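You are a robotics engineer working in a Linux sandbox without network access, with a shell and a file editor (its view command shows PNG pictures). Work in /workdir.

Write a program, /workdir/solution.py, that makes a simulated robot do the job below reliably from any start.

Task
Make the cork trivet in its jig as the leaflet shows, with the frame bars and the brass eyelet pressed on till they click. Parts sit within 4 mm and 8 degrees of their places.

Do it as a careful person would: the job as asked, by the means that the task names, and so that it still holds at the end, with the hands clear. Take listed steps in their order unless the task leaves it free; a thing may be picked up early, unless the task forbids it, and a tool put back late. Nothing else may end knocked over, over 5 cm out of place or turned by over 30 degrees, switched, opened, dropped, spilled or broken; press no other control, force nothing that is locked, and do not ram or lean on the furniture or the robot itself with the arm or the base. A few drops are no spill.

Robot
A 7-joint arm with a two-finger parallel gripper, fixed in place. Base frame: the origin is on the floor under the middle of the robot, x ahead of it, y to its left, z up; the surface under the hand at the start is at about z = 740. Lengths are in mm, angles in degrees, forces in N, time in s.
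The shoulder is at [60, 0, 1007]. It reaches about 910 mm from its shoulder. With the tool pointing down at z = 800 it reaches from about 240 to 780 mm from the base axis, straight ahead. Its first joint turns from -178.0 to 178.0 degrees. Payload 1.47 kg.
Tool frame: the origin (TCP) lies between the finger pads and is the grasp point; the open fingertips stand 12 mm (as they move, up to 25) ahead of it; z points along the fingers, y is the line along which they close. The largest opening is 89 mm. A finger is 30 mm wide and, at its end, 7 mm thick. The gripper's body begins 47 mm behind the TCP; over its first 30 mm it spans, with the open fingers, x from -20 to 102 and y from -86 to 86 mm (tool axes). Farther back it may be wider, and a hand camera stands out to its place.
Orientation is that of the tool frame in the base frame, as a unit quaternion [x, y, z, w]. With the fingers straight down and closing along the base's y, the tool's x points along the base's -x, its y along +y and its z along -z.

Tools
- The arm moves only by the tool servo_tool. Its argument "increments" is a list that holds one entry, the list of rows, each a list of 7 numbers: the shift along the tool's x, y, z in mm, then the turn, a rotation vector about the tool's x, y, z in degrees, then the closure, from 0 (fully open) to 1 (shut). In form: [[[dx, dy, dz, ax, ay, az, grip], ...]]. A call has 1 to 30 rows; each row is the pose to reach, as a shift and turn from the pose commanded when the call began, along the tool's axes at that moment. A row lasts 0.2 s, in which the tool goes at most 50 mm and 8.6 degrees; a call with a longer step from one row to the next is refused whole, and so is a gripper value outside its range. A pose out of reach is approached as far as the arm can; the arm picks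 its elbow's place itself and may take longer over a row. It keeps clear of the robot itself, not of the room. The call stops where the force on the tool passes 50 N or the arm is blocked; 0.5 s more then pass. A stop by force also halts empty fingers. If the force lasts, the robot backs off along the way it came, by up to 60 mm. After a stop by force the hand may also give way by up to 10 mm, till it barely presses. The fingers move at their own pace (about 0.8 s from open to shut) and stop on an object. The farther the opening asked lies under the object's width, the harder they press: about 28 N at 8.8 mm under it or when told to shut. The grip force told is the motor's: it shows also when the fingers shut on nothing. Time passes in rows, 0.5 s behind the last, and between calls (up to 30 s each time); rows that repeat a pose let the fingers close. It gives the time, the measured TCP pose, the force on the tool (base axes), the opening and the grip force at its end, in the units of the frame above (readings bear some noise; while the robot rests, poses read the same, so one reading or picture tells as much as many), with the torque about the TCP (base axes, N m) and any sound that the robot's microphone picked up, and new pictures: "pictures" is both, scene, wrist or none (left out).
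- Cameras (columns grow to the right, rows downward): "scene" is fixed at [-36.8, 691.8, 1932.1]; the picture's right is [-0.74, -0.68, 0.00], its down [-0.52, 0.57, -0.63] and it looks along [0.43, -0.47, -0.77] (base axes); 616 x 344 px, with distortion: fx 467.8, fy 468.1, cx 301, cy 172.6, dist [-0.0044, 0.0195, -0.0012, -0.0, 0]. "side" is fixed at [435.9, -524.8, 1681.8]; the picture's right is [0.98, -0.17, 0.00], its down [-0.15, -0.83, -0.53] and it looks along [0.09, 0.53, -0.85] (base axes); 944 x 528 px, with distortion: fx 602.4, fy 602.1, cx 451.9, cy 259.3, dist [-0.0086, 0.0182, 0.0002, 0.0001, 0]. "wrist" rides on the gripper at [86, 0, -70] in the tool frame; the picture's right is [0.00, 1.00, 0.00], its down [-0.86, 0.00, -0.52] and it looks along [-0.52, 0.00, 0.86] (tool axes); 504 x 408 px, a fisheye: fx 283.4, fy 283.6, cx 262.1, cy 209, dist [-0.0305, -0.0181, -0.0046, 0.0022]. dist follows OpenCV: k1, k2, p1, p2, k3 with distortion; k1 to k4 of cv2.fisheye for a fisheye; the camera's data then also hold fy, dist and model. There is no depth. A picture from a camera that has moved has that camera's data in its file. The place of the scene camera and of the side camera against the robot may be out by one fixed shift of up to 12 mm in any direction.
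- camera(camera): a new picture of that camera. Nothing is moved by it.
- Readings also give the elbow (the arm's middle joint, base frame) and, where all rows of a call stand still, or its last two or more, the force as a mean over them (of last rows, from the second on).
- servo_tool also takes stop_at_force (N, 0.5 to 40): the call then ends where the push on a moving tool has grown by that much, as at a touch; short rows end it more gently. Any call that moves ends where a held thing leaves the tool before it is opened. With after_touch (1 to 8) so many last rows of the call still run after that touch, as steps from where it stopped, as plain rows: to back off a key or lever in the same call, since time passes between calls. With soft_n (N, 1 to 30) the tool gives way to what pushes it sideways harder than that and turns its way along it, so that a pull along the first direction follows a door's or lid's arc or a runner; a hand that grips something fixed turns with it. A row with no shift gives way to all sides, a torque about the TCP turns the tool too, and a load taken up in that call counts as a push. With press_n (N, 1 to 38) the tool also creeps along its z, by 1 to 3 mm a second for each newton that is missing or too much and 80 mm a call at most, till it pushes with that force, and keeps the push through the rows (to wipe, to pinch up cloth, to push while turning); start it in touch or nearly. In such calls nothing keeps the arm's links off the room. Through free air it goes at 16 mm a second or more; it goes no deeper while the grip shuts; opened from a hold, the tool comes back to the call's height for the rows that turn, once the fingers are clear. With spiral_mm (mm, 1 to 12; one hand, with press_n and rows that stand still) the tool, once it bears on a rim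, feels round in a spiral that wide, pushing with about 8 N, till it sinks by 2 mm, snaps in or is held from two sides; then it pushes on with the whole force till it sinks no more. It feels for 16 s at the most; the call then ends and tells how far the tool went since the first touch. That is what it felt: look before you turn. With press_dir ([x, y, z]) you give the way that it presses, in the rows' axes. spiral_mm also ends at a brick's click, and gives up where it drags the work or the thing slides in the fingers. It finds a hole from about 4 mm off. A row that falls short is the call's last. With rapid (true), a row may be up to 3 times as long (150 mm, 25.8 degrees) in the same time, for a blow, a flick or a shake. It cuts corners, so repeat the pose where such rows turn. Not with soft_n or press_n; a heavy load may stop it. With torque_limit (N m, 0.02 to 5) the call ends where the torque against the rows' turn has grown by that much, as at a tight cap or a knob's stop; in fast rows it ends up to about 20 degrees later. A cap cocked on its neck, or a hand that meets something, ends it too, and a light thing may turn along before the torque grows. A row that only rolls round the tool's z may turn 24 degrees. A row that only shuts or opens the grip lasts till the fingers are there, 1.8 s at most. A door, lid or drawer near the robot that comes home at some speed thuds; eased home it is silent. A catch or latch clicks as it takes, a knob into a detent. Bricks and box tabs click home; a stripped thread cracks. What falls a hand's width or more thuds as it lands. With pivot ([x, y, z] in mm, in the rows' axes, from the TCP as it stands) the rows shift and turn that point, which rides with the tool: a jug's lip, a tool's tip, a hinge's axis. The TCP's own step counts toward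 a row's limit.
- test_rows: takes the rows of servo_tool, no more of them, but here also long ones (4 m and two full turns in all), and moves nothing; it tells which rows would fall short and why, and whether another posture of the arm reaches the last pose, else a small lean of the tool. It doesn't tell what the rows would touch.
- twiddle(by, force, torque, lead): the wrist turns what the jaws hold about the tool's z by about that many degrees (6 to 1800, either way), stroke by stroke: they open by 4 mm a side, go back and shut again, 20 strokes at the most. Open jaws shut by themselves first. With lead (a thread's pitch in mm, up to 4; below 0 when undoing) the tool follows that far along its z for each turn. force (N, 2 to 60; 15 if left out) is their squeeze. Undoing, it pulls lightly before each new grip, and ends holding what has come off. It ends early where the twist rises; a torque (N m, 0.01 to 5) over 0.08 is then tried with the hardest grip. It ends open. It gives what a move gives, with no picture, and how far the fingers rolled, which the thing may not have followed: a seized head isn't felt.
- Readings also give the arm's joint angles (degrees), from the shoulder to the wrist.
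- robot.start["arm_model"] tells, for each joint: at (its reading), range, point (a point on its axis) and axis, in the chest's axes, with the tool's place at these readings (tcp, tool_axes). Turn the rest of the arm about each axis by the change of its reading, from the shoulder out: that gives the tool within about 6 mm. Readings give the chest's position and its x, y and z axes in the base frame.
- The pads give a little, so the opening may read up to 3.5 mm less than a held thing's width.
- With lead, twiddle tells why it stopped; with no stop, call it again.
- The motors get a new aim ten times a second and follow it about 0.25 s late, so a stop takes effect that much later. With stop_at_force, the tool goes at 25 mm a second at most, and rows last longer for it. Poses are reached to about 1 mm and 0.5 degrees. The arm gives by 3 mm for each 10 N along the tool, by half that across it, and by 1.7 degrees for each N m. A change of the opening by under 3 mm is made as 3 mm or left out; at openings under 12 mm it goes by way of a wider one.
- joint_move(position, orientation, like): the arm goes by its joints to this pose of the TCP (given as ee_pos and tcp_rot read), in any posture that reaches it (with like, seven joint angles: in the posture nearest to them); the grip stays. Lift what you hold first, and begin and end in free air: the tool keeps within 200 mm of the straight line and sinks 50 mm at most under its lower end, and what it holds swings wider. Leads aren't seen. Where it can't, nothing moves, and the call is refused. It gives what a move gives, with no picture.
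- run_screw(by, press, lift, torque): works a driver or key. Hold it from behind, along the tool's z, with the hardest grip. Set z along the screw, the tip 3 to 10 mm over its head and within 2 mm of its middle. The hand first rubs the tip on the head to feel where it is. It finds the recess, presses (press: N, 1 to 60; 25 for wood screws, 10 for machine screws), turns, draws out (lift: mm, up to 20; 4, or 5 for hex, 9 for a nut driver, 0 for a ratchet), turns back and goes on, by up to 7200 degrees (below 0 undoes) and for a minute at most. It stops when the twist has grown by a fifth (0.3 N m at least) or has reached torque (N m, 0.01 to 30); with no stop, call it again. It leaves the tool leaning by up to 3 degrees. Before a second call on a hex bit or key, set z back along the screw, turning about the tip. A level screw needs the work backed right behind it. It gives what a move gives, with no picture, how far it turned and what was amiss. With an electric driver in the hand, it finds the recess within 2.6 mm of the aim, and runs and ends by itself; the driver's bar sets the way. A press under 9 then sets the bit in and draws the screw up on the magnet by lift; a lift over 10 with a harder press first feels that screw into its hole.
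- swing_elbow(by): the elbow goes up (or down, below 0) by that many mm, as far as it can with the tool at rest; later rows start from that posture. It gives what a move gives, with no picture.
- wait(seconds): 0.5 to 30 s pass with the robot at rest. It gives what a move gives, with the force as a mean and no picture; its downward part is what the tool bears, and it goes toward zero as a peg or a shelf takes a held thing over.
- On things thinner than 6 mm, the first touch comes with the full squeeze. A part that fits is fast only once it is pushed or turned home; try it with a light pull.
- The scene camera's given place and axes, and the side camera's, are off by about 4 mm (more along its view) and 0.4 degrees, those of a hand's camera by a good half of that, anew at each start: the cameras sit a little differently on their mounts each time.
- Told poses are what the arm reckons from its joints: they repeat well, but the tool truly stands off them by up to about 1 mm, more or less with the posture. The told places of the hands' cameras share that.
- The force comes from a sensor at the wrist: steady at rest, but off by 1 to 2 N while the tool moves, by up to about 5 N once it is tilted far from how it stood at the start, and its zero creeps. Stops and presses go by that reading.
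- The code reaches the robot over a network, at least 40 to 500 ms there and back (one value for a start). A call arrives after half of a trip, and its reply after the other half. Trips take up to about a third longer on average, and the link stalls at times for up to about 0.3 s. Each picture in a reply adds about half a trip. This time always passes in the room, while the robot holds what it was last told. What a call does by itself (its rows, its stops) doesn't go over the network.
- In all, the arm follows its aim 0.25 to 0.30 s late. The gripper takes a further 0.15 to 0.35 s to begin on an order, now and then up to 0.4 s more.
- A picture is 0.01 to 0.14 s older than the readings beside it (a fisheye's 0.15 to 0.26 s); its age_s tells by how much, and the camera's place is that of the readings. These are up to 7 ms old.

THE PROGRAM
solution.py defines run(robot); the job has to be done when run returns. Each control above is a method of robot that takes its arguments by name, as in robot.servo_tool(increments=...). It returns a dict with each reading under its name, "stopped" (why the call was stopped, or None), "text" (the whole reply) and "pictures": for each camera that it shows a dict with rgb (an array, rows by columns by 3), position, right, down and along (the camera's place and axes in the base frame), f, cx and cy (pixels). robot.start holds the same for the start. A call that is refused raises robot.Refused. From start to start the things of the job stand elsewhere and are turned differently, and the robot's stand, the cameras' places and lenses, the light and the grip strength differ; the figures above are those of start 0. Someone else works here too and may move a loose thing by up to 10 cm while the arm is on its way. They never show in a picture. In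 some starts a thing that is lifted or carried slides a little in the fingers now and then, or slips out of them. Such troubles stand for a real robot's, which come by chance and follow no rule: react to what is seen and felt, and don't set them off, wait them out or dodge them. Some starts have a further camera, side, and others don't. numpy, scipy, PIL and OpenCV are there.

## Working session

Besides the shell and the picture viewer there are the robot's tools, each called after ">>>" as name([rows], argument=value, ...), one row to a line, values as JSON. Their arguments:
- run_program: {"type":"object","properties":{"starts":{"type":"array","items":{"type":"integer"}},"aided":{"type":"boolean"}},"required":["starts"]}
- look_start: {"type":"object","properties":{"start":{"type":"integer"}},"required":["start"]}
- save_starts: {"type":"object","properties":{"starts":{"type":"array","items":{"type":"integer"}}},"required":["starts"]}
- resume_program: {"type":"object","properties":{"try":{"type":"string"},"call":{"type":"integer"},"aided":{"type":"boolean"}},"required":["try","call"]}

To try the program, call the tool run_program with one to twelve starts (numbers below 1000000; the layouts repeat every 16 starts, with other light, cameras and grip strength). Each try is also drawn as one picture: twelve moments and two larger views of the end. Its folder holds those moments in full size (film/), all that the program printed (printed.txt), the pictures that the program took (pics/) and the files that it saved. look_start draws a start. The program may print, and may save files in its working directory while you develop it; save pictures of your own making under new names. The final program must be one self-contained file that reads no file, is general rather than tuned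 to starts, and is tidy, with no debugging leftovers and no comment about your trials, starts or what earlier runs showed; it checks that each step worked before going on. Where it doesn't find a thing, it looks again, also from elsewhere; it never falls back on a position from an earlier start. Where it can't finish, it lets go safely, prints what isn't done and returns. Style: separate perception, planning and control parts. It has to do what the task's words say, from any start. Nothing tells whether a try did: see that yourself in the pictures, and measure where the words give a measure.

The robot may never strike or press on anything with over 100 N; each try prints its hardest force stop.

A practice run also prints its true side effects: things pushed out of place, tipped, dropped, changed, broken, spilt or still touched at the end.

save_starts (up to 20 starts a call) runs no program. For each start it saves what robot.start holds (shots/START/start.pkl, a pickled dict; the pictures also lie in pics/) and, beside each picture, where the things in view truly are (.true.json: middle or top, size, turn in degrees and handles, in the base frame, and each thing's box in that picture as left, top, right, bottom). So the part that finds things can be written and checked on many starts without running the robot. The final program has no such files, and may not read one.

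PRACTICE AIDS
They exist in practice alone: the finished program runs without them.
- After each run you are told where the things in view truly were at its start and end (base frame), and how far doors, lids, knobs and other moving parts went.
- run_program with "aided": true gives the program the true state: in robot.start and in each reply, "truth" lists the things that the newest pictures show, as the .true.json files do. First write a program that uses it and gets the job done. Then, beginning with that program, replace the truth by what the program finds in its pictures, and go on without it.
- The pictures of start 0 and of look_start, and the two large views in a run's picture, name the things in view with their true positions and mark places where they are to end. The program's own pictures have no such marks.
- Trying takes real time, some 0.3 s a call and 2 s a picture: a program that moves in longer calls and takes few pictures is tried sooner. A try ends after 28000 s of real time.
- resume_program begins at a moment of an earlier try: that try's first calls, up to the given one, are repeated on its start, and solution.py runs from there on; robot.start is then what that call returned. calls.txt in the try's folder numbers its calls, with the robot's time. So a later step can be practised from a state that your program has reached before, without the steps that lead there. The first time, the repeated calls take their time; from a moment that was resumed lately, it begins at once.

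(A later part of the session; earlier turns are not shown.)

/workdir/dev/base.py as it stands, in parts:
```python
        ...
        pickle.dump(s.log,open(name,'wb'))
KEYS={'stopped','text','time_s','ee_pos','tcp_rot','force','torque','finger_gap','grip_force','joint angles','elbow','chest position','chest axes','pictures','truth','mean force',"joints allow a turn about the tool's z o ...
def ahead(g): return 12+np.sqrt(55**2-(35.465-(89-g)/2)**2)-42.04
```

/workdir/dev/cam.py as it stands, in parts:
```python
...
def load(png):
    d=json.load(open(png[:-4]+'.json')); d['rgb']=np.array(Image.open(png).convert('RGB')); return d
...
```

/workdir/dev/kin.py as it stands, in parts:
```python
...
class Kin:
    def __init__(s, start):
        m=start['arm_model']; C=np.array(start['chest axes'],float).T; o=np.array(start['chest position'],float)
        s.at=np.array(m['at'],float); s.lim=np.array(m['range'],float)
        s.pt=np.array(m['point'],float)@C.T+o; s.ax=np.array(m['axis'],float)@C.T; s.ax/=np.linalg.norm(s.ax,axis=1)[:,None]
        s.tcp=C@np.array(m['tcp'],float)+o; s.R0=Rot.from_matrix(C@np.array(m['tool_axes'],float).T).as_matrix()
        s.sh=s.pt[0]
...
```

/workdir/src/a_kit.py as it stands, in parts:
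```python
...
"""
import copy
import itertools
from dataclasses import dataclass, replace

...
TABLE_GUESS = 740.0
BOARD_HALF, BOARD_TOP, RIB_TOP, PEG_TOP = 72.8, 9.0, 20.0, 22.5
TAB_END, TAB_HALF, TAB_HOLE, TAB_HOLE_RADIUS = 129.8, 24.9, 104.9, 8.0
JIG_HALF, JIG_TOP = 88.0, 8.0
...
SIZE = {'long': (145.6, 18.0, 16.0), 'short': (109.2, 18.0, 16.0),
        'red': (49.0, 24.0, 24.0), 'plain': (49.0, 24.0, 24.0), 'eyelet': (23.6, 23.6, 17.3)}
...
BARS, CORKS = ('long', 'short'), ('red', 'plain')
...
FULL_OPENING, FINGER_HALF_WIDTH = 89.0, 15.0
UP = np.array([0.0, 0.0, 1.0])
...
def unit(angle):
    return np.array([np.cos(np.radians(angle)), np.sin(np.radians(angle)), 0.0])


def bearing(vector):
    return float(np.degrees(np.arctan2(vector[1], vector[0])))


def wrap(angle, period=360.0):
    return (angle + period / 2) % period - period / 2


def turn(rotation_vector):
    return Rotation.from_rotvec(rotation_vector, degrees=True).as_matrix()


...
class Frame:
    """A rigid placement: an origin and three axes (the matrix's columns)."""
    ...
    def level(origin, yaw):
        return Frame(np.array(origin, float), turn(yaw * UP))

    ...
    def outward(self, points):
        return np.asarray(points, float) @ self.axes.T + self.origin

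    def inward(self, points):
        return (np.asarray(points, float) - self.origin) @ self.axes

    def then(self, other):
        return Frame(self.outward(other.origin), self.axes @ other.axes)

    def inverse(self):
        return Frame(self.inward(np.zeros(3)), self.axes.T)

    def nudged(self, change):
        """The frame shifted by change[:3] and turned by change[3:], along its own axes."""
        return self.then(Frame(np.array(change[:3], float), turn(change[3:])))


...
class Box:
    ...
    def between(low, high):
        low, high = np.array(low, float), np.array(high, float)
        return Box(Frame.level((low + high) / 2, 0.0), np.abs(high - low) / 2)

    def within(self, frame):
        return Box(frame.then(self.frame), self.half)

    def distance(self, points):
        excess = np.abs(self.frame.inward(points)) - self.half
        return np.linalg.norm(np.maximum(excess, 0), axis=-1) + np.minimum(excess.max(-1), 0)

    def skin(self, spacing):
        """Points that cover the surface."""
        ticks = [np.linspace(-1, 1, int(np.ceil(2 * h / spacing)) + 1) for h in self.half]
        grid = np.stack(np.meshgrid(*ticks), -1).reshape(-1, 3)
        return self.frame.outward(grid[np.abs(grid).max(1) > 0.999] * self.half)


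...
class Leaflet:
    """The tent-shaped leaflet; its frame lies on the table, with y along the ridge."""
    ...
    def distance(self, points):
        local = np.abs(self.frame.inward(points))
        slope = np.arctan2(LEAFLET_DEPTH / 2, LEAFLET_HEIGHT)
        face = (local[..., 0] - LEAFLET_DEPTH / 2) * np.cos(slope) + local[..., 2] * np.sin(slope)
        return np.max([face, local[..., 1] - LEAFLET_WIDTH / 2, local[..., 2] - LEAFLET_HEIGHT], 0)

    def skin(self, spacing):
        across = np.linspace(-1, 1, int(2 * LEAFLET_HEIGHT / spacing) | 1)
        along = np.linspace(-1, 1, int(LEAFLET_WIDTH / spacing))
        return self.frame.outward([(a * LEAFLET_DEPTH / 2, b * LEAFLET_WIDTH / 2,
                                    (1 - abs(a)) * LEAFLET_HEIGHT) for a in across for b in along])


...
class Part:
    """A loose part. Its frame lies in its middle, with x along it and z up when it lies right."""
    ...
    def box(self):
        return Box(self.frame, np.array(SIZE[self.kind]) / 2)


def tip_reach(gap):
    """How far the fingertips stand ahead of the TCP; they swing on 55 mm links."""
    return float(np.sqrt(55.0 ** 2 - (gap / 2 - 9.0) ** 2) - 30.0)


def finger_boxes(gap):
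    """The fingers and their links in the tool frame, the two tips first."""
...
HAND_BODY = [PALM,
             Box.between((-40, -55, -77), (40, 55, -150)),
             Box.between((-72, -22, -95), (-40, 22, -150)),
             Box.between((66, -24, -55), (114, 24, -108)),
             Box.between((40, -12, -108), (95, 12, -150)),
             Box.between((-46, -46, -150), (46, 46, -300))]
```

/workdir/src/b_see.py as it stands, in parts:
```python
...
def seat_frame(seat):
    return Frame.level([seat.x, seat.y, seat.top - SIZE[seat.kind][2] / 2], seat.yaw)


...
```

```bash
cd /workdir; cat > src/c_plan.py <<'E'


# ======================================================================================
# Planning
# ======================================================================================

CARRY_LIFT = 45.0     # a carried part's underside passes this high over the table
HOVER_TIPS = 66.0     # the fingertips' height for a close look and for empty moves
PINCH_HEIGHT = {'long': 8.0, 'short': 8.0, 'red': 15.0, 'plain': 15.0, 'eyelet': 10.0}
PART_MARGIN, LEAFLET_MARGIN = 2.0, 8.0


@dataclass(frozen=True, eq=False)
class Pose:
    """A pose of the tool. Its camera side faces the heading, which counts on past a half turn;
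    pitch swings the fingers from straight down toward the heading, and lean sideways."""
    position: np.ndarray
    heading: float
    pitch: float = 0.0
    lean: float = 0.0

    @staticmethod
    def of(frame, near_heading):
        heading, dip, roll = Rotation.from_matrix(frame.axes).as_euler('ZYX', degrees=True)
        return Pose(frame.origin, near_heading + wrap(heading - near_heading), -dip, wrap(roll - 180))

    @property
    def frame(self):
        angles = [self.heading, -self.pitch, 180 + self.lean]
        return Frame(self.position, Rotation.from_euler('ZYX', angles, degrees=True).as_matrix())

    @property
    def angles(self):
        return np.array([self.heading, self.pitch, self.lean])

    def shifted(self, shift):
        return replace(self, position=self.position + shift)

    def at_height(self, z):
        return self.shifted((z - self.position[2]) * UP)

    def steps_to(self, goal, stride, swing):
        """Evenly spaced poses up to the goal, at most a stride and a swing apart."""
        shift, change = goal.position - self.position, goal.angles - self.angles
        count = int(max(np.linalg.norm(shift) / stride, np.linalg.norm(change) / swing)) + 1
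        return [Pose(self.position + share * shift, *(self.angles + share * change))
                for share in np.arange(1, count + 1) / count]


class Kinematics:
    """The arm's reach, with its elbow up in the plane through the shoulder and the wrist."""
    LEAST_ELBOW_BEND = 33.0
    MOVING = [0, 1, 3, 4, 5, 6]

    def __init__(self, start):
        model = start['arm_model']
        chest = Frame(np.array(start['chest position'], float), np.array(start['chest axes'], float).T)
        axes = np.array(model['axis'], float) @ chest.axes.T
        self.readings = np.array(model['at'], float)
        self.points = chest.outward(model['point'])
        self.axes = axes / np.linalg.norm(axes, axis=1, keepdims=True)
        tool_axes = Rotation.from_matrix(np.array(model['tool_axes'], float).T).as_matrix()
        self.tool = chest.then(Frame(np.array(model['tcp'], float), tool_axes))
        self.foot = self.points[0] * (1, 1, 0)

    def azimuth(self, point):
        return bearing(point - self.foot)

    def radius(self, point):
        return float(np.linalg.norm((point - self.foot)[:2]))

    def polar(self, azimuth, radius, z):
        return self.foot + radius * unit(azimuth) + z * UP

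    def twist(self, pose):
        return pose.heading - self.azimuth(pose.position)

    def pose_of(self, frame):
        """The pose of a tool frame with the least twist in the wrist."""
        return Pose.of(frame, self.azimuth(frame.origin))

    def _forward(self, joints):
        link, points, axes = Frame.level(np.zeros(3), 0), [], []
        for point, axis, rotation in zip(self.points, self.axes,
                                         turn(self.axes * (joints - self.readings)[:, None])):
            points.append(link.outward(point))
            axes.append(link.axes @ axis)
            link = link.then(Frame(point - rotation @ point, rotation))
        return link.then(self.tool), np.array(points), np.array(axes)

    def joints(self, pose):
        """The joint angles for a pose, or None if it is out of reach."""
        goal = pose.frame
        joints = np.array([self.azimuth(pose.position), 30, 0, 100, 0, 50, 0], float)
        tool, _, axes = self._forward(joints)
        joints[6] = np.sign(axes[6, 2]) * wrap(pose.heading - tool.yaw)
        for _ in range(30):
            tool, points, axes = self._forward(joints)
            error = np.r_[goal.origin - tool.origin,
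                          300 * Rotation.from_matrix(goal.axes @ tool.axes.T).as_rotvec()]
            if np.linalg.norm(error) < 0.5:
                return joints
            slopes = np.vstack([np.cross(axes, tool.origin - points).T, 300 * axes.T])[:, self.MOVING]
            step = np.degrees(np.linalg.solve(slopes.T @ slopes + 25 * np.eye(6), slopes.T @ error))
            joints[self.MOVING] += step * min(1, 20 / np.abs(step).max())
            joints[3] = max(joints[3], self.LEAST_ELBOW_BEND)
        return None

    def reaches(self, pose):
        return self.joints(pose) is not None
E
cat > dev/t.py <<'E'
import pickle,time
exec(''.join(open(f'src/{n}.py').read() for n in ('a_kit','b_see','c_plan')))
K=Kinematics(pickle.load(open('shots/0/start.pkl','rb')))
t0=time.time();n=0
for z in (760,810):
  print('z',z)
  for r in (400,500,600,650,700,720,760,800,840,860,880):
    row=[]
    for p in (0,10,20,30,40,50,60):
        q=K.joints(Pose(K.polar(0,r,z),0,p));n+=1
        row.append('     --     ' if q is None else '%3d %3d %4d'%(q[1],q[3],q[5]))
    print(r,' | '.join(row))
print((time.time()-t0)/n)
for tw in (0,15,30,45,60,90):
    out=[]
    for p in (10,20,30,40,50,60):
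        r=700
        while K.reaches(Pose(K.polar(0,r,760),tw,p)): r+=4
        q=K.joints(Pose(K.polar(0,r-4,760),tw,p))
        out.append((r-4,None if q is None else q[4:].round().astype(int).tolist()))
    print(tw,out)
E
python3 dev/t.py
```

```text
z 760
400  11 143   25 |   8 152    9 |   9 159   -8 |  15 163  -28 |  24 165  -50 |  37 164  -72 |  51 160  -91
500  24 121   33 |  21 131   17 |  21 138    0 |  23 144  -18 |  28 148  -36 |  37 148  -55 |  46 146  -73
600  40  95   44 |  35 107   27 |  33 116   10 |  33 123   -7 |  36 127  -24 |  42 129  -41 |  49 128  -57
650  49  78   51 |  43  92   33 |  40 103   16 |  39 111   -1 |  41 116  -18 |  46 118  -34 |  52 117  -50
700  62  54   62 |  52  75   41 |  48  88   23 |  46  97    5 |  47 103  -11 |  51 106  -27 |  56 106  -43
720  72  37   70 |  57  66   45 |  51  81   26 |  49  91    8 |  50  98   -8 |  53 101  -25 |  58 100  -40
760      --      |  72  39   58 |  60  65   34 |  56  78   14 |  56  86   -2 |  58  89  -18 |  63  89  -33
800      --      |      --      |  76  34   48 |  66  60   23 |  63  71    4 |  65  76  -11 |  69  76  -26
840      --      |      --      |      --      |      --      |  75  49   15 |  74  57   -2 |  78  58  -16
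860      --      |      --      |      --      |      --      |      --      |  82  42    4 |  85  44  -10
880      --      |      --      |      --      |      --      |      --      |      --      |      --     
z 810
400   3 142   34 |  -1 151   19 |  -2 159    2 |   0 165  -16 |   8 169  -37 |  21 170  -61 |  36 167  -83
500  18 121   40 |  14 130   24 |  12 139    8 |  13 146   -9 |  17 150  -28 |  25 152  -47 |  35 151  -66
600  35  94   50 |  29 106   33 |  26 116   16 |  26 124    0 |  28 130  -18 |  33 132  -35 |  40 132  -52
650  44  77   57 |  38  92   39 |  34 104   21 |  32 112    4 |  34 118  -12 |  38 121  -29 |  43 122  -46
700  58  53   67 |  48  75   46 |  42  89   28 |  40  99   10 |  40 106   -6 |  43 109  -23 |  48 110  -39
720  69  34   76 |  53  66   50 |  46  82   31 |  43  93   13 |  43 100   -4 |  46 104  -20 |  50 105  -36
760      --      |  68  38   63 |  55  65   38 |  50  79   19 |  49  88    1 |  51  93  -15 |  55  94  -30
800      --      |      --      |  71  36   51 |  60  62   27 |  57  74    8 |  58  80   -8 |  62  81  -23
840      --      |      --      |      --      |      --      |  68  53   17 |  67  63    0 |  69  65  -15
860      --      |      --      |      --      |      --      |  78  34   26 |  73  51    5 |  75  54  -10
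880      --      |      --      |      --      |      --      |      --      |      --      |  84  38   -2
0.004343853368387594
0 [(764, [0, 61, 0]), (800, [0, 48, 0]), (828, [0, 34, 0]), (852, [0, 21, 0]), (864, [0, 7, 0]), (868, [0, -6, 0])]
15 [(760, [3, 60, -17]), (796, [7, 48, -20]), (828, [13, 38, -25]), (848, [24, 26, -35]), (860, [45, 16, -53]), (860, [83, 12, -89])]
30 [(756, [6, 61, -34]), (788, [14, 52, -39]), (816, [23, 44, -47]), (836, [37, 36, -59]), (848, [56, 30, -75]), (852, [80, 29, -97])]
45 [(748, [8, 62, -50]), (776, [18, 57, -57]), (796, [30, 51, -66]), (812, [43, 47, -77]), (820, [60, 45, -90]), (828, [74, 46, -101])]
60 [(740, [10, 65, -66]), (756, [21, 61, -74]), (772, [32, 60, -81]), (780, [45, 59, -90]), (784, [57, 59, -100]), (784, [69, 62, -108])]
90 [(720, [10, 72, -96]), (716, [21, 74, -102]), (708, [31, 76, -108]), (700, [40, 81, -113]), (696, None), (696, None)]
```

```bash
cd /workdir; cat >> src/c_plan.py <<'E'


class Scene:
    """What is known of the table and the things on it."""

    def __init__(self):
        self.table_z = TABLE_GUESS
        self.table_outline = self.board = self.leaflet = None
        self.parts, self.filled = [], []

    def seat(self, seat):
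        return self.board.then(seat_frame(seat))

    def work_boxes(self):
        """The jig, the board and what has been fitted to it."""
        boxes = [Box.between((-JIG_HALF, -JIG_HALF, 0), (JIG_HALF, JIG_HALF, BOARD_TOP)),
                 Box.between((-BOARD_HALF, -BOARD_HALF, 0), (BOARD_HALF, BOARD_HALF, PEG_TOP)),
                 Box.between((0, -TAB_HALF, 0), (TAB_END, TAB_HALF, BOARD_TOP))]
        return ([box.within(self.board) for box in boxes]
                + [Part(seat.kind, self.seat(seat)).box for seat in self.filled])

    def room(self, points, skip=None, work=True):
        """How far points stay outside the margins round the leaflet, the parts and the work."""
        boxes = [part.box for part in self.parts if part is not skip] + (self.work_boxes() if work else [])
        low = points[points[:, 2] < self.table_z + 120]
        gaps = [box.distance(low).min(initial=100) - PART_MARGIN for box in boxes]
        if self.leaflet:
            gaps.append(self.leaflet.distance(points).min() - LEAFLET_MARGIN)
        return min(gaps, default=100.0)

    def on_table(self, point, margin):
        return cv2.pointPolygonTest(self.table_outline, (float(point[0]), float(point[1])), True) > margin


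@functools.lru_cache
def hand_points(gap):
    """Points that cover the hand, in the tool frame."""
    fingers = finger_boxes(gap)
    return np.vstack([box.skin(4) for box in fingers[:4]] + [box.skin(12) for box in fingers[4:]]
                     + [box.skin(20) for box in HAND_BODY])


@dataclass(frozen=True, eq=False)
class Grasp:
    pose: Pose
    opening: float   # the fingers' gap on the way down
    width: float     # the gap that holding the part gives
    held: Frame      # the part in the tool frame, once the fingers have squared it
    fit_to_seat: bool  # whether the part can go to its seat as it is held


def grasp_pose(spot, top, low, width, heading, pitch):
    """The pose that centres the pads on a spot of the table, their lowest corner at a height."""
    rise, tilt = (top - low) / 2, np.radians(abs(pitch))
    pad_back = -rise * np.tan(tilt)
    pad_front = min(rise / max(np.tan(tilt), 1e-6), pad_back + 2 * FINGER_HALF_WIDTH / np.cos(tilt))
    sense = -1 if pitch < 0 else 1
    corner = spot + low * UP - sense * (pad_back + pad_front) / 2 * unit(heading)
    axes = Pose(corner, heading, pitch).frame.axes
    return Pose(corner - axes @ (-sense * FINGER_HALF_WIDTH, 0, tip_reach(width)), heading, pitch)


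def grasp_styles(kind):
    """Ways to take a lying part, as (cost, turn against the part, skew, offset along it, pitch)."""
    if kind in BARS:
        reach = SIZE[kind][0] / 2 - FINGER_HALF_WIDTH
        ways = [(side, skew, offset) for side in (0, 180) for skew in (0, 15, -15, 30, -30, 45, -45)
                for offset in (0, 8, -8, reach / 2, -reach / 2, reach - 8, 8 - reach)]
    elif kind in CORKS:
        ways = ([(side, skew, 0) for side in (90, 270) for skew in (0, 8, -8)]
                + [(side, skew, 0) for side in (0, 180) for skew in (0, 12, -12, 24, -24)])
    else:
        ways = [(side, 0, 0) for side in range(0, 360, 15)]
    return [(pitch + 0.8 * abs(skew) + 0.4 * abs(offset), side, skew, offset, pitch)
            for side, skew, offset in ways for pitch in range(0, 56, 5)]


def plan_grasp(scene, kinematics, part):
    """The plainest grasp that the arm reaches with room for the hand, or None."""
    length, thickness, top = SIZE[part.kind]
    azimuth = kinematics.azimuth(part.frame.origin)
    options = []
    for cost, side, skew, offset, pitch in grasp_styles(part.kind):
        twist = wrap(part.frame.yaw + side + skew - azimuth)
        by_ends = part.kind in CORKS and side % 180 == 90
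        fit_to_seat = not (pitch or skew or abs(offset) > 8 or (part.kind in CORKS and not by_ends))
        if abs(twist) < (65 if pitch else 170):
            cost += 100 * (not fit_to_seat) + abs(twist) * (0.4 if pitch else 0.03)
            options.append((cost, twist, skew, offset, pitch, by_ends, fit_to_seat))
    for _, twist, skew, offset, pitch, by_ends, fit_to_seat in sorted(options):
        width = length if by_ends else thickness
        spot = part.frame.outward([offset, 0, 0]) * (1, 1, 0) + scene.table_z * UP
        low = PINCH_HEIGHT[part.kind] if fit_to_seat else max(3.5, 8 - pitch / 5)
        pose = grasp_pose(spot, top, low, width, azimuth + twist, pitch)
        if not kinematics.may_reach(pose) or not kinematics.reaches(pose):
            continue
        pivot = Frame.level(spot, 0)
        swept = [Part(part.kind, Frame.level(spot, share * skew).then(pivot.inverse()).then(part.frame))
                 for share in (0.5, 1)]
        if skew and min(scene.room(step.box.skin(6), part) for step in swept) < -PART_MARGIN:
            continue
        skewed = np.radians(abs(skew))
        span = width / np.cos(skewed) + (thickness if by_ends else 2 * FINGER_HALF_WIDTH) * np.tan(skewed)
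        for spare in (18, 12, 7):
            opening = round(span + spare)
            if scene.room(pose.frame.outward(hand_points(opening)), part) > 0:
                return Grasp(pose, opening, width, pose.frame.inverse().then(swept[-1].frame), fit_to_seat)
    return None


def plan_set_down(scene, kinematics, kind, grasp):
    """A free spot in easy reach for a held part, near where it is: the pose that lays it there."""
    here = grasp.pose
    spots = [kinematics.polar(kinematics.azimuth(scene.board.origin) + offset, radius, scene.table_z)
             for offset in range(-60, 61, 3) for radius in range(420, 681, 20)]
    spots.sort(key=lambda spot: np.linalg.norm(spot - here.position))
    for spare, spot in itertools.product((22, 8), spots):
        if not scene.on_table(spot, 90):
            continue
        pose = replace(here, heading=kinematics.azimuth(spot))
        pose = pose.shifted((spot - pose.frame.outward(grasp.held.origin)) * (1, 1, 0))
        laid = Part(kind, pose.frame.then(grasp.held))
        if (scene.room(laid.box.skin(10)) > spare
                and scene.room(pose.frame.outward(hand_points(round(grasp.width + 16)))) > spare / 2
                and kinematics.reaches(pose)):
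            again = plan_grasp(scene, kinematics, laid)
            if again and again.fit_to_seat:
                return pose
    return None


def plan_seating(scene, kinematics, seat, held, gap):
    """The pose that puts a held part on its seat, of the ways round that leave room for the hand."""
    options = []
    for side in range(0, 360, 30 if seat.kind == 'eyelet' else 180):
        part = scene.seat(seat).nudged([0, 0, 0, 0, 0, side])
        pose = kinematics.pose_of(part.then(held.inverse()))
        room = scene.room(pose.frame.outward(hand_points(round(gap + 8))), work=False)
        if kinematics.reaches(pose):
            options.append((abs(kinematics.twist(pose)) + 50 * max(2 - room, 0), side, pose))
    return min(options)[2] if options else None


def plan_route(scene, kinematics, start, goal, points):
    """Waypoints from one raised pose to another that keep the hand's points off the leaflet."""

    def drawn_in(pose, radius, angles):
        if kinematics.radius(pose.position) > radius:
            pose = replace(pose, position=kinematics.polar(kinematics.azimuth(pose.position), radius,
                                                           pose.position[2]))
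        return Pose(pose.position, *angles)

    def room(route):
        poses = [step for a, b in zip([start] + route, route) for step in a.steps_to(b, 20, 8)]
        return min(scene.leaflet.distance(pose.frame.outward(points)).min() for pose in poses)

    if scene.leaflet is None:
        return [goal]
    needed = min(room([start]), room([start, start][:0] + [start]), LEAFLET_MARGIN + 8)
    routes = [[goal]] + [[drawn_in(start, radius, start.angles), drawn_in(goal, radius, goal.angles), goal]
                         for radius in (680, 620, 560, 500, 440)]
    for route in routes:
        if room(route) > needed - 2:
            return route
    return max(routes, key=room)
E
python3 - <<'E'
import re
p='/workdir/src/c_plan.py'; s=open(p).read()
s=s.replace("""    def room(route):
        poses = [step for a, b in zip([start] + route, route) for step in a.steps_to(b, 20, 8)]
        return min(scene.leaflet.distance(pose.frame.outward(points)).min() for pose in poses)
""","""    def room_at(pose):
        return scene.leaflet.distance(pose.frame.outward(points)).min()

    def room(route):
        return min(room_at(step) for a, b in zip([start] + route, route) for step in a.steps_to(b, 20, 8))
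""").replace("needed = min(room([start]), room([start, start][:0] + [start]), LEAFLET_MARGIN + 8)","needed = min(room_at(start), room_at(goal), 2 * LEAFLET_MARGIN)")
s=s.replace("""    def reaches(self, pose):
        return self.joints(pose) is not None
""","""    def reaches(self, pose):
        wrist = pose.frame.outward([0, 0, -self.hand_length])
        return np.linalg.norm(wrist - self.points[1]) < self.span and self.joints(pose) is not None
""").replace("if not kinematics.may_reach(pose) or not kinematics.reaches(pose):","if not kinematics.reaches(pose):")
s=s.replace("""        self.foot = self.points[0] * (1, 1, 0)
""","""        self.foot = self.points[0] * (1, 1, 0)
        self.hand_length = -self.tool.inward(self.points[5])[2]
        self.span = (np.linalg.norm(np.diff(self.points[[1, 3, 5]], axis=0), axis=1).sum()
                     + np.linalg.norm(self.tool.inward(self.points[5])[:2]))
""")
open(p,'w').write(s)
p='/workdir/src/a_kit.py'; s=open(p).read()
s=s.replace("import copy\n","import copy\nimport functools\n"); open(p,'w').write(s)
E
cat > dev/tplan.py <<'E'
import pickle,time,json,glob,sys
exec(''.join(open(f'src/{n}.py').read() for n in ('a_kit','b_see','c_plan')))
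KN={'long':'long','short':'short','red':'red','plain':'plain','brass':'eyelet'}
def load(s):
    T={}
    for f in glob.glob(f'/workdir/shots/{s}/pics/*.true.json'):
        for t in json.load(open(f))['things']: T[(t['name'],tuple(t['centre']))]=t
    S=Scene()
    for t in T.values():
        k=t['name'].split()[0]
        if k in KN: S.parts.append(Part(KN[k],Frame.level([*t['centre'][:2],740+SIZE[KN[k]][2]/2],t['yaw']+(90 if k=='short' else 0))))
        elif 'board' in t['name']: S.board=Frame.level(np.array([*t['centre'][:2],740])-28.5*unit(t['yaw']),t['yaw'])
        elif 'leaf' in t['name']: S.leaflet=Leaflet(Frame.level([*t['centre'][:2],740],t['yaw']+90))
    S.table_outline=np.array([[-1000,-1500],[1500,-1500],[1500,1500],[-1000,1500]],np.float32)
    return S,Kinematics(pickle.load(open(f'shots/{s}/start.pkl','rb')))
if __name__=='__main__':
  for s in range(16):
    S,K=load(s)
    if s==0: print(K.hand_length,K.span,K.points.round())
    if S.board is None: print(s,'no board'); continue
    print(s,len(S.parts),S.leaflet is not None)
    for p in S.parts:
        t0=time.time(); g=plan_grasp(S,K,p)
        if g is None: print('   NONE',p.kind,K.radius(p.frame.origin)); continue
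        if not g.fit_to_seat:
            keep=S.parts; S.parts=[q for q in keep if q is not p]
            d=plan_set_down(S,K,p.kind,g); S.parts=keep
            print('   ',p.kind,'r',round(K.radius(p.frame.origin)),'tw',round(K.twist(g.pose)),'pitch',g.pose.pitch,'open',g.opening,g.width,'skew',round(wrap(g.pose.heading-p.frame.yaw,90)),g.held.origin.round(),'->',d and (round(K.radius(d.position)),round(np.linalg.norm(d.position-g.pose.position))),round(time.time()-t0,1))
        elif abs(K.twist(g.pose))>100 or g.opening-g.width<15: print('      direct',p.kind,round(K.twist(g.pose)),g.opening)
E
python3 dev/tplan.py
```

```text
246.75889809730822 724.8073119468144 [[  60.   -0. 1007.]
 [  60.   -0. 1007.]
 [  20.   27. 1296.]
 [  60.   -6. 1305.]
 [ 332. -228. 1322.]
 [ 332. -228. 1322.]
 [ 391. -276. 1225.]]
0 no board
1 13 False
    red r 759 tw 33 pitch 10 open 67 49.0 skew 0 [-1.  0. 19.] -> (677, 136) 0.0
    red r 751 tw 3 pitch 10 open 67 49.0 skew 0 [-1. -0. 19.] -> (537, 219) 0.0
    plain r 812 tw 15 pitch 25 open 67 49.0 skew 0 [-4. -0. 19.] -> (675, 186) 0.0
2 13 False
    red r 727 tw 34 pitch 5 open 67 49.0 skew 0 [-0.  0. 19.] -> (679, 48) 0.0
    plain r 770 tw 23 pitch 15 open 67 49.0 skew 0 [-1.  0. 19.] -> (656, 130) 0.0
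3 13 False
    red r 749 tw -19 pitch 10 open 67 49.0 skew 0 [-1. -0. 19.] -> (537, 214) 0.1
    plain r 828 tw 14 pitch 30 open 67 49.0 skew 0 [-6.  0. 18.] -> (536, 291) 0.1
    short r 732 tw 64 pitch 5 open 45 18.0 skew -30 [-0.  0. 25.] -> (678, 230) 0.1
4 no board
5 13 True
    red r 714 tw -83 pitch 0 open 42 24.0 skew 0 [ 0.  0. 21.] -> (600, 114) 0.0
    plain r 764 tw 13 pitch 10 open 67 49.0 skew 0 [-1.  0. 19.] -> (617, 153) 0.0
    long r 767 tw 11 pitch 10 open 36 18.0 skew 0 [ 7. -0. 27.] -> (669, 96) 0.0
6 no board
7 13 False
    long r 825 tw -14 pitch 25 open 36 18.0 skew 0 [-1.  0. 27.] -> (670, 145) 0.0
8 no board
9 13 False
    long r 794 tw 36 pitch 25 open 56 18.0 skew -30 [-8.  0. 23.] -> (678, 119) 0.0
      direct short -43 30
10 13 False
11 13 False
    plain r 732 tw -26 pitch 5 open 67 49.0 skew 0 [-0.  0. 19.] -> (679, 161) 0.1
    long r 850 tw -5 pitch 35 open 36 18.0 skew 0 [-4. -0. 27.] -> (668, 171) 0.1
    long r 732 tw 64 pitch 5 open 45 18.0 skew -15 [-0.  0. 25.] -> (678, 142) 0.1
12 13 False
    red r 738 tw 4 pitch 5 open 67 49.0 skew 0 [-0.  0. 19.] -> (639, 98) 0.0
    long r 752 tw -22 pitch 10 open 36 18.0 skew 0 [-1. -0. 25.] -> (677, 195) 0.1
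    long r 784 tw 44 pitch 25 open 56 18.0 skew -30 [-8.  0. 23.] -> (678, 107) 0.1
13 13 False
    red r 779 tw 8 pitch 15 open 67 49.0 skew 0 [-1.  0. 19.] -> (556, 250) 0.1
    plain r 863 tw 10 pitch 45 open 67 49.0 skew 0 [-9.  0. 17.] -> (675, 280) 0.1
    short r 839 tw -24 pitch 35 open 45 18.0 skew 15 [-11.   0.  23.] -> (676, 170) 0.1
14 13 False
    red r 759 tw 19 pitch 10 open 67 49.0 skew 0 [-1. -0. 19.] -> (577, 266) 0.1
    plain r 737 tw 3 pitch 5 open 67 49.0 skew 0 [-0.  0. 19.] -> (679, 144) 0.0
    short r 745 tw 51 pitch 10 open 56 18.0 skew -30 [-1.  0. 25.] -> (677, 222) 0.1
15 13 False
    red r 729 tw -19 pitch 5 open 67 49.0 skew 0 [-0.  0. 19.] -> (679, 192) 0.1
    plain r 755 tw 6 pitch 10 open 67 49.0 skew 0 [-1. -0. 19.] -> (677, 118) 0.0
    long r 749 tw 23 pitch 0 open 36 18.0 skew 0 [29. -0. 25.] -> (651, 119) 0.0
```

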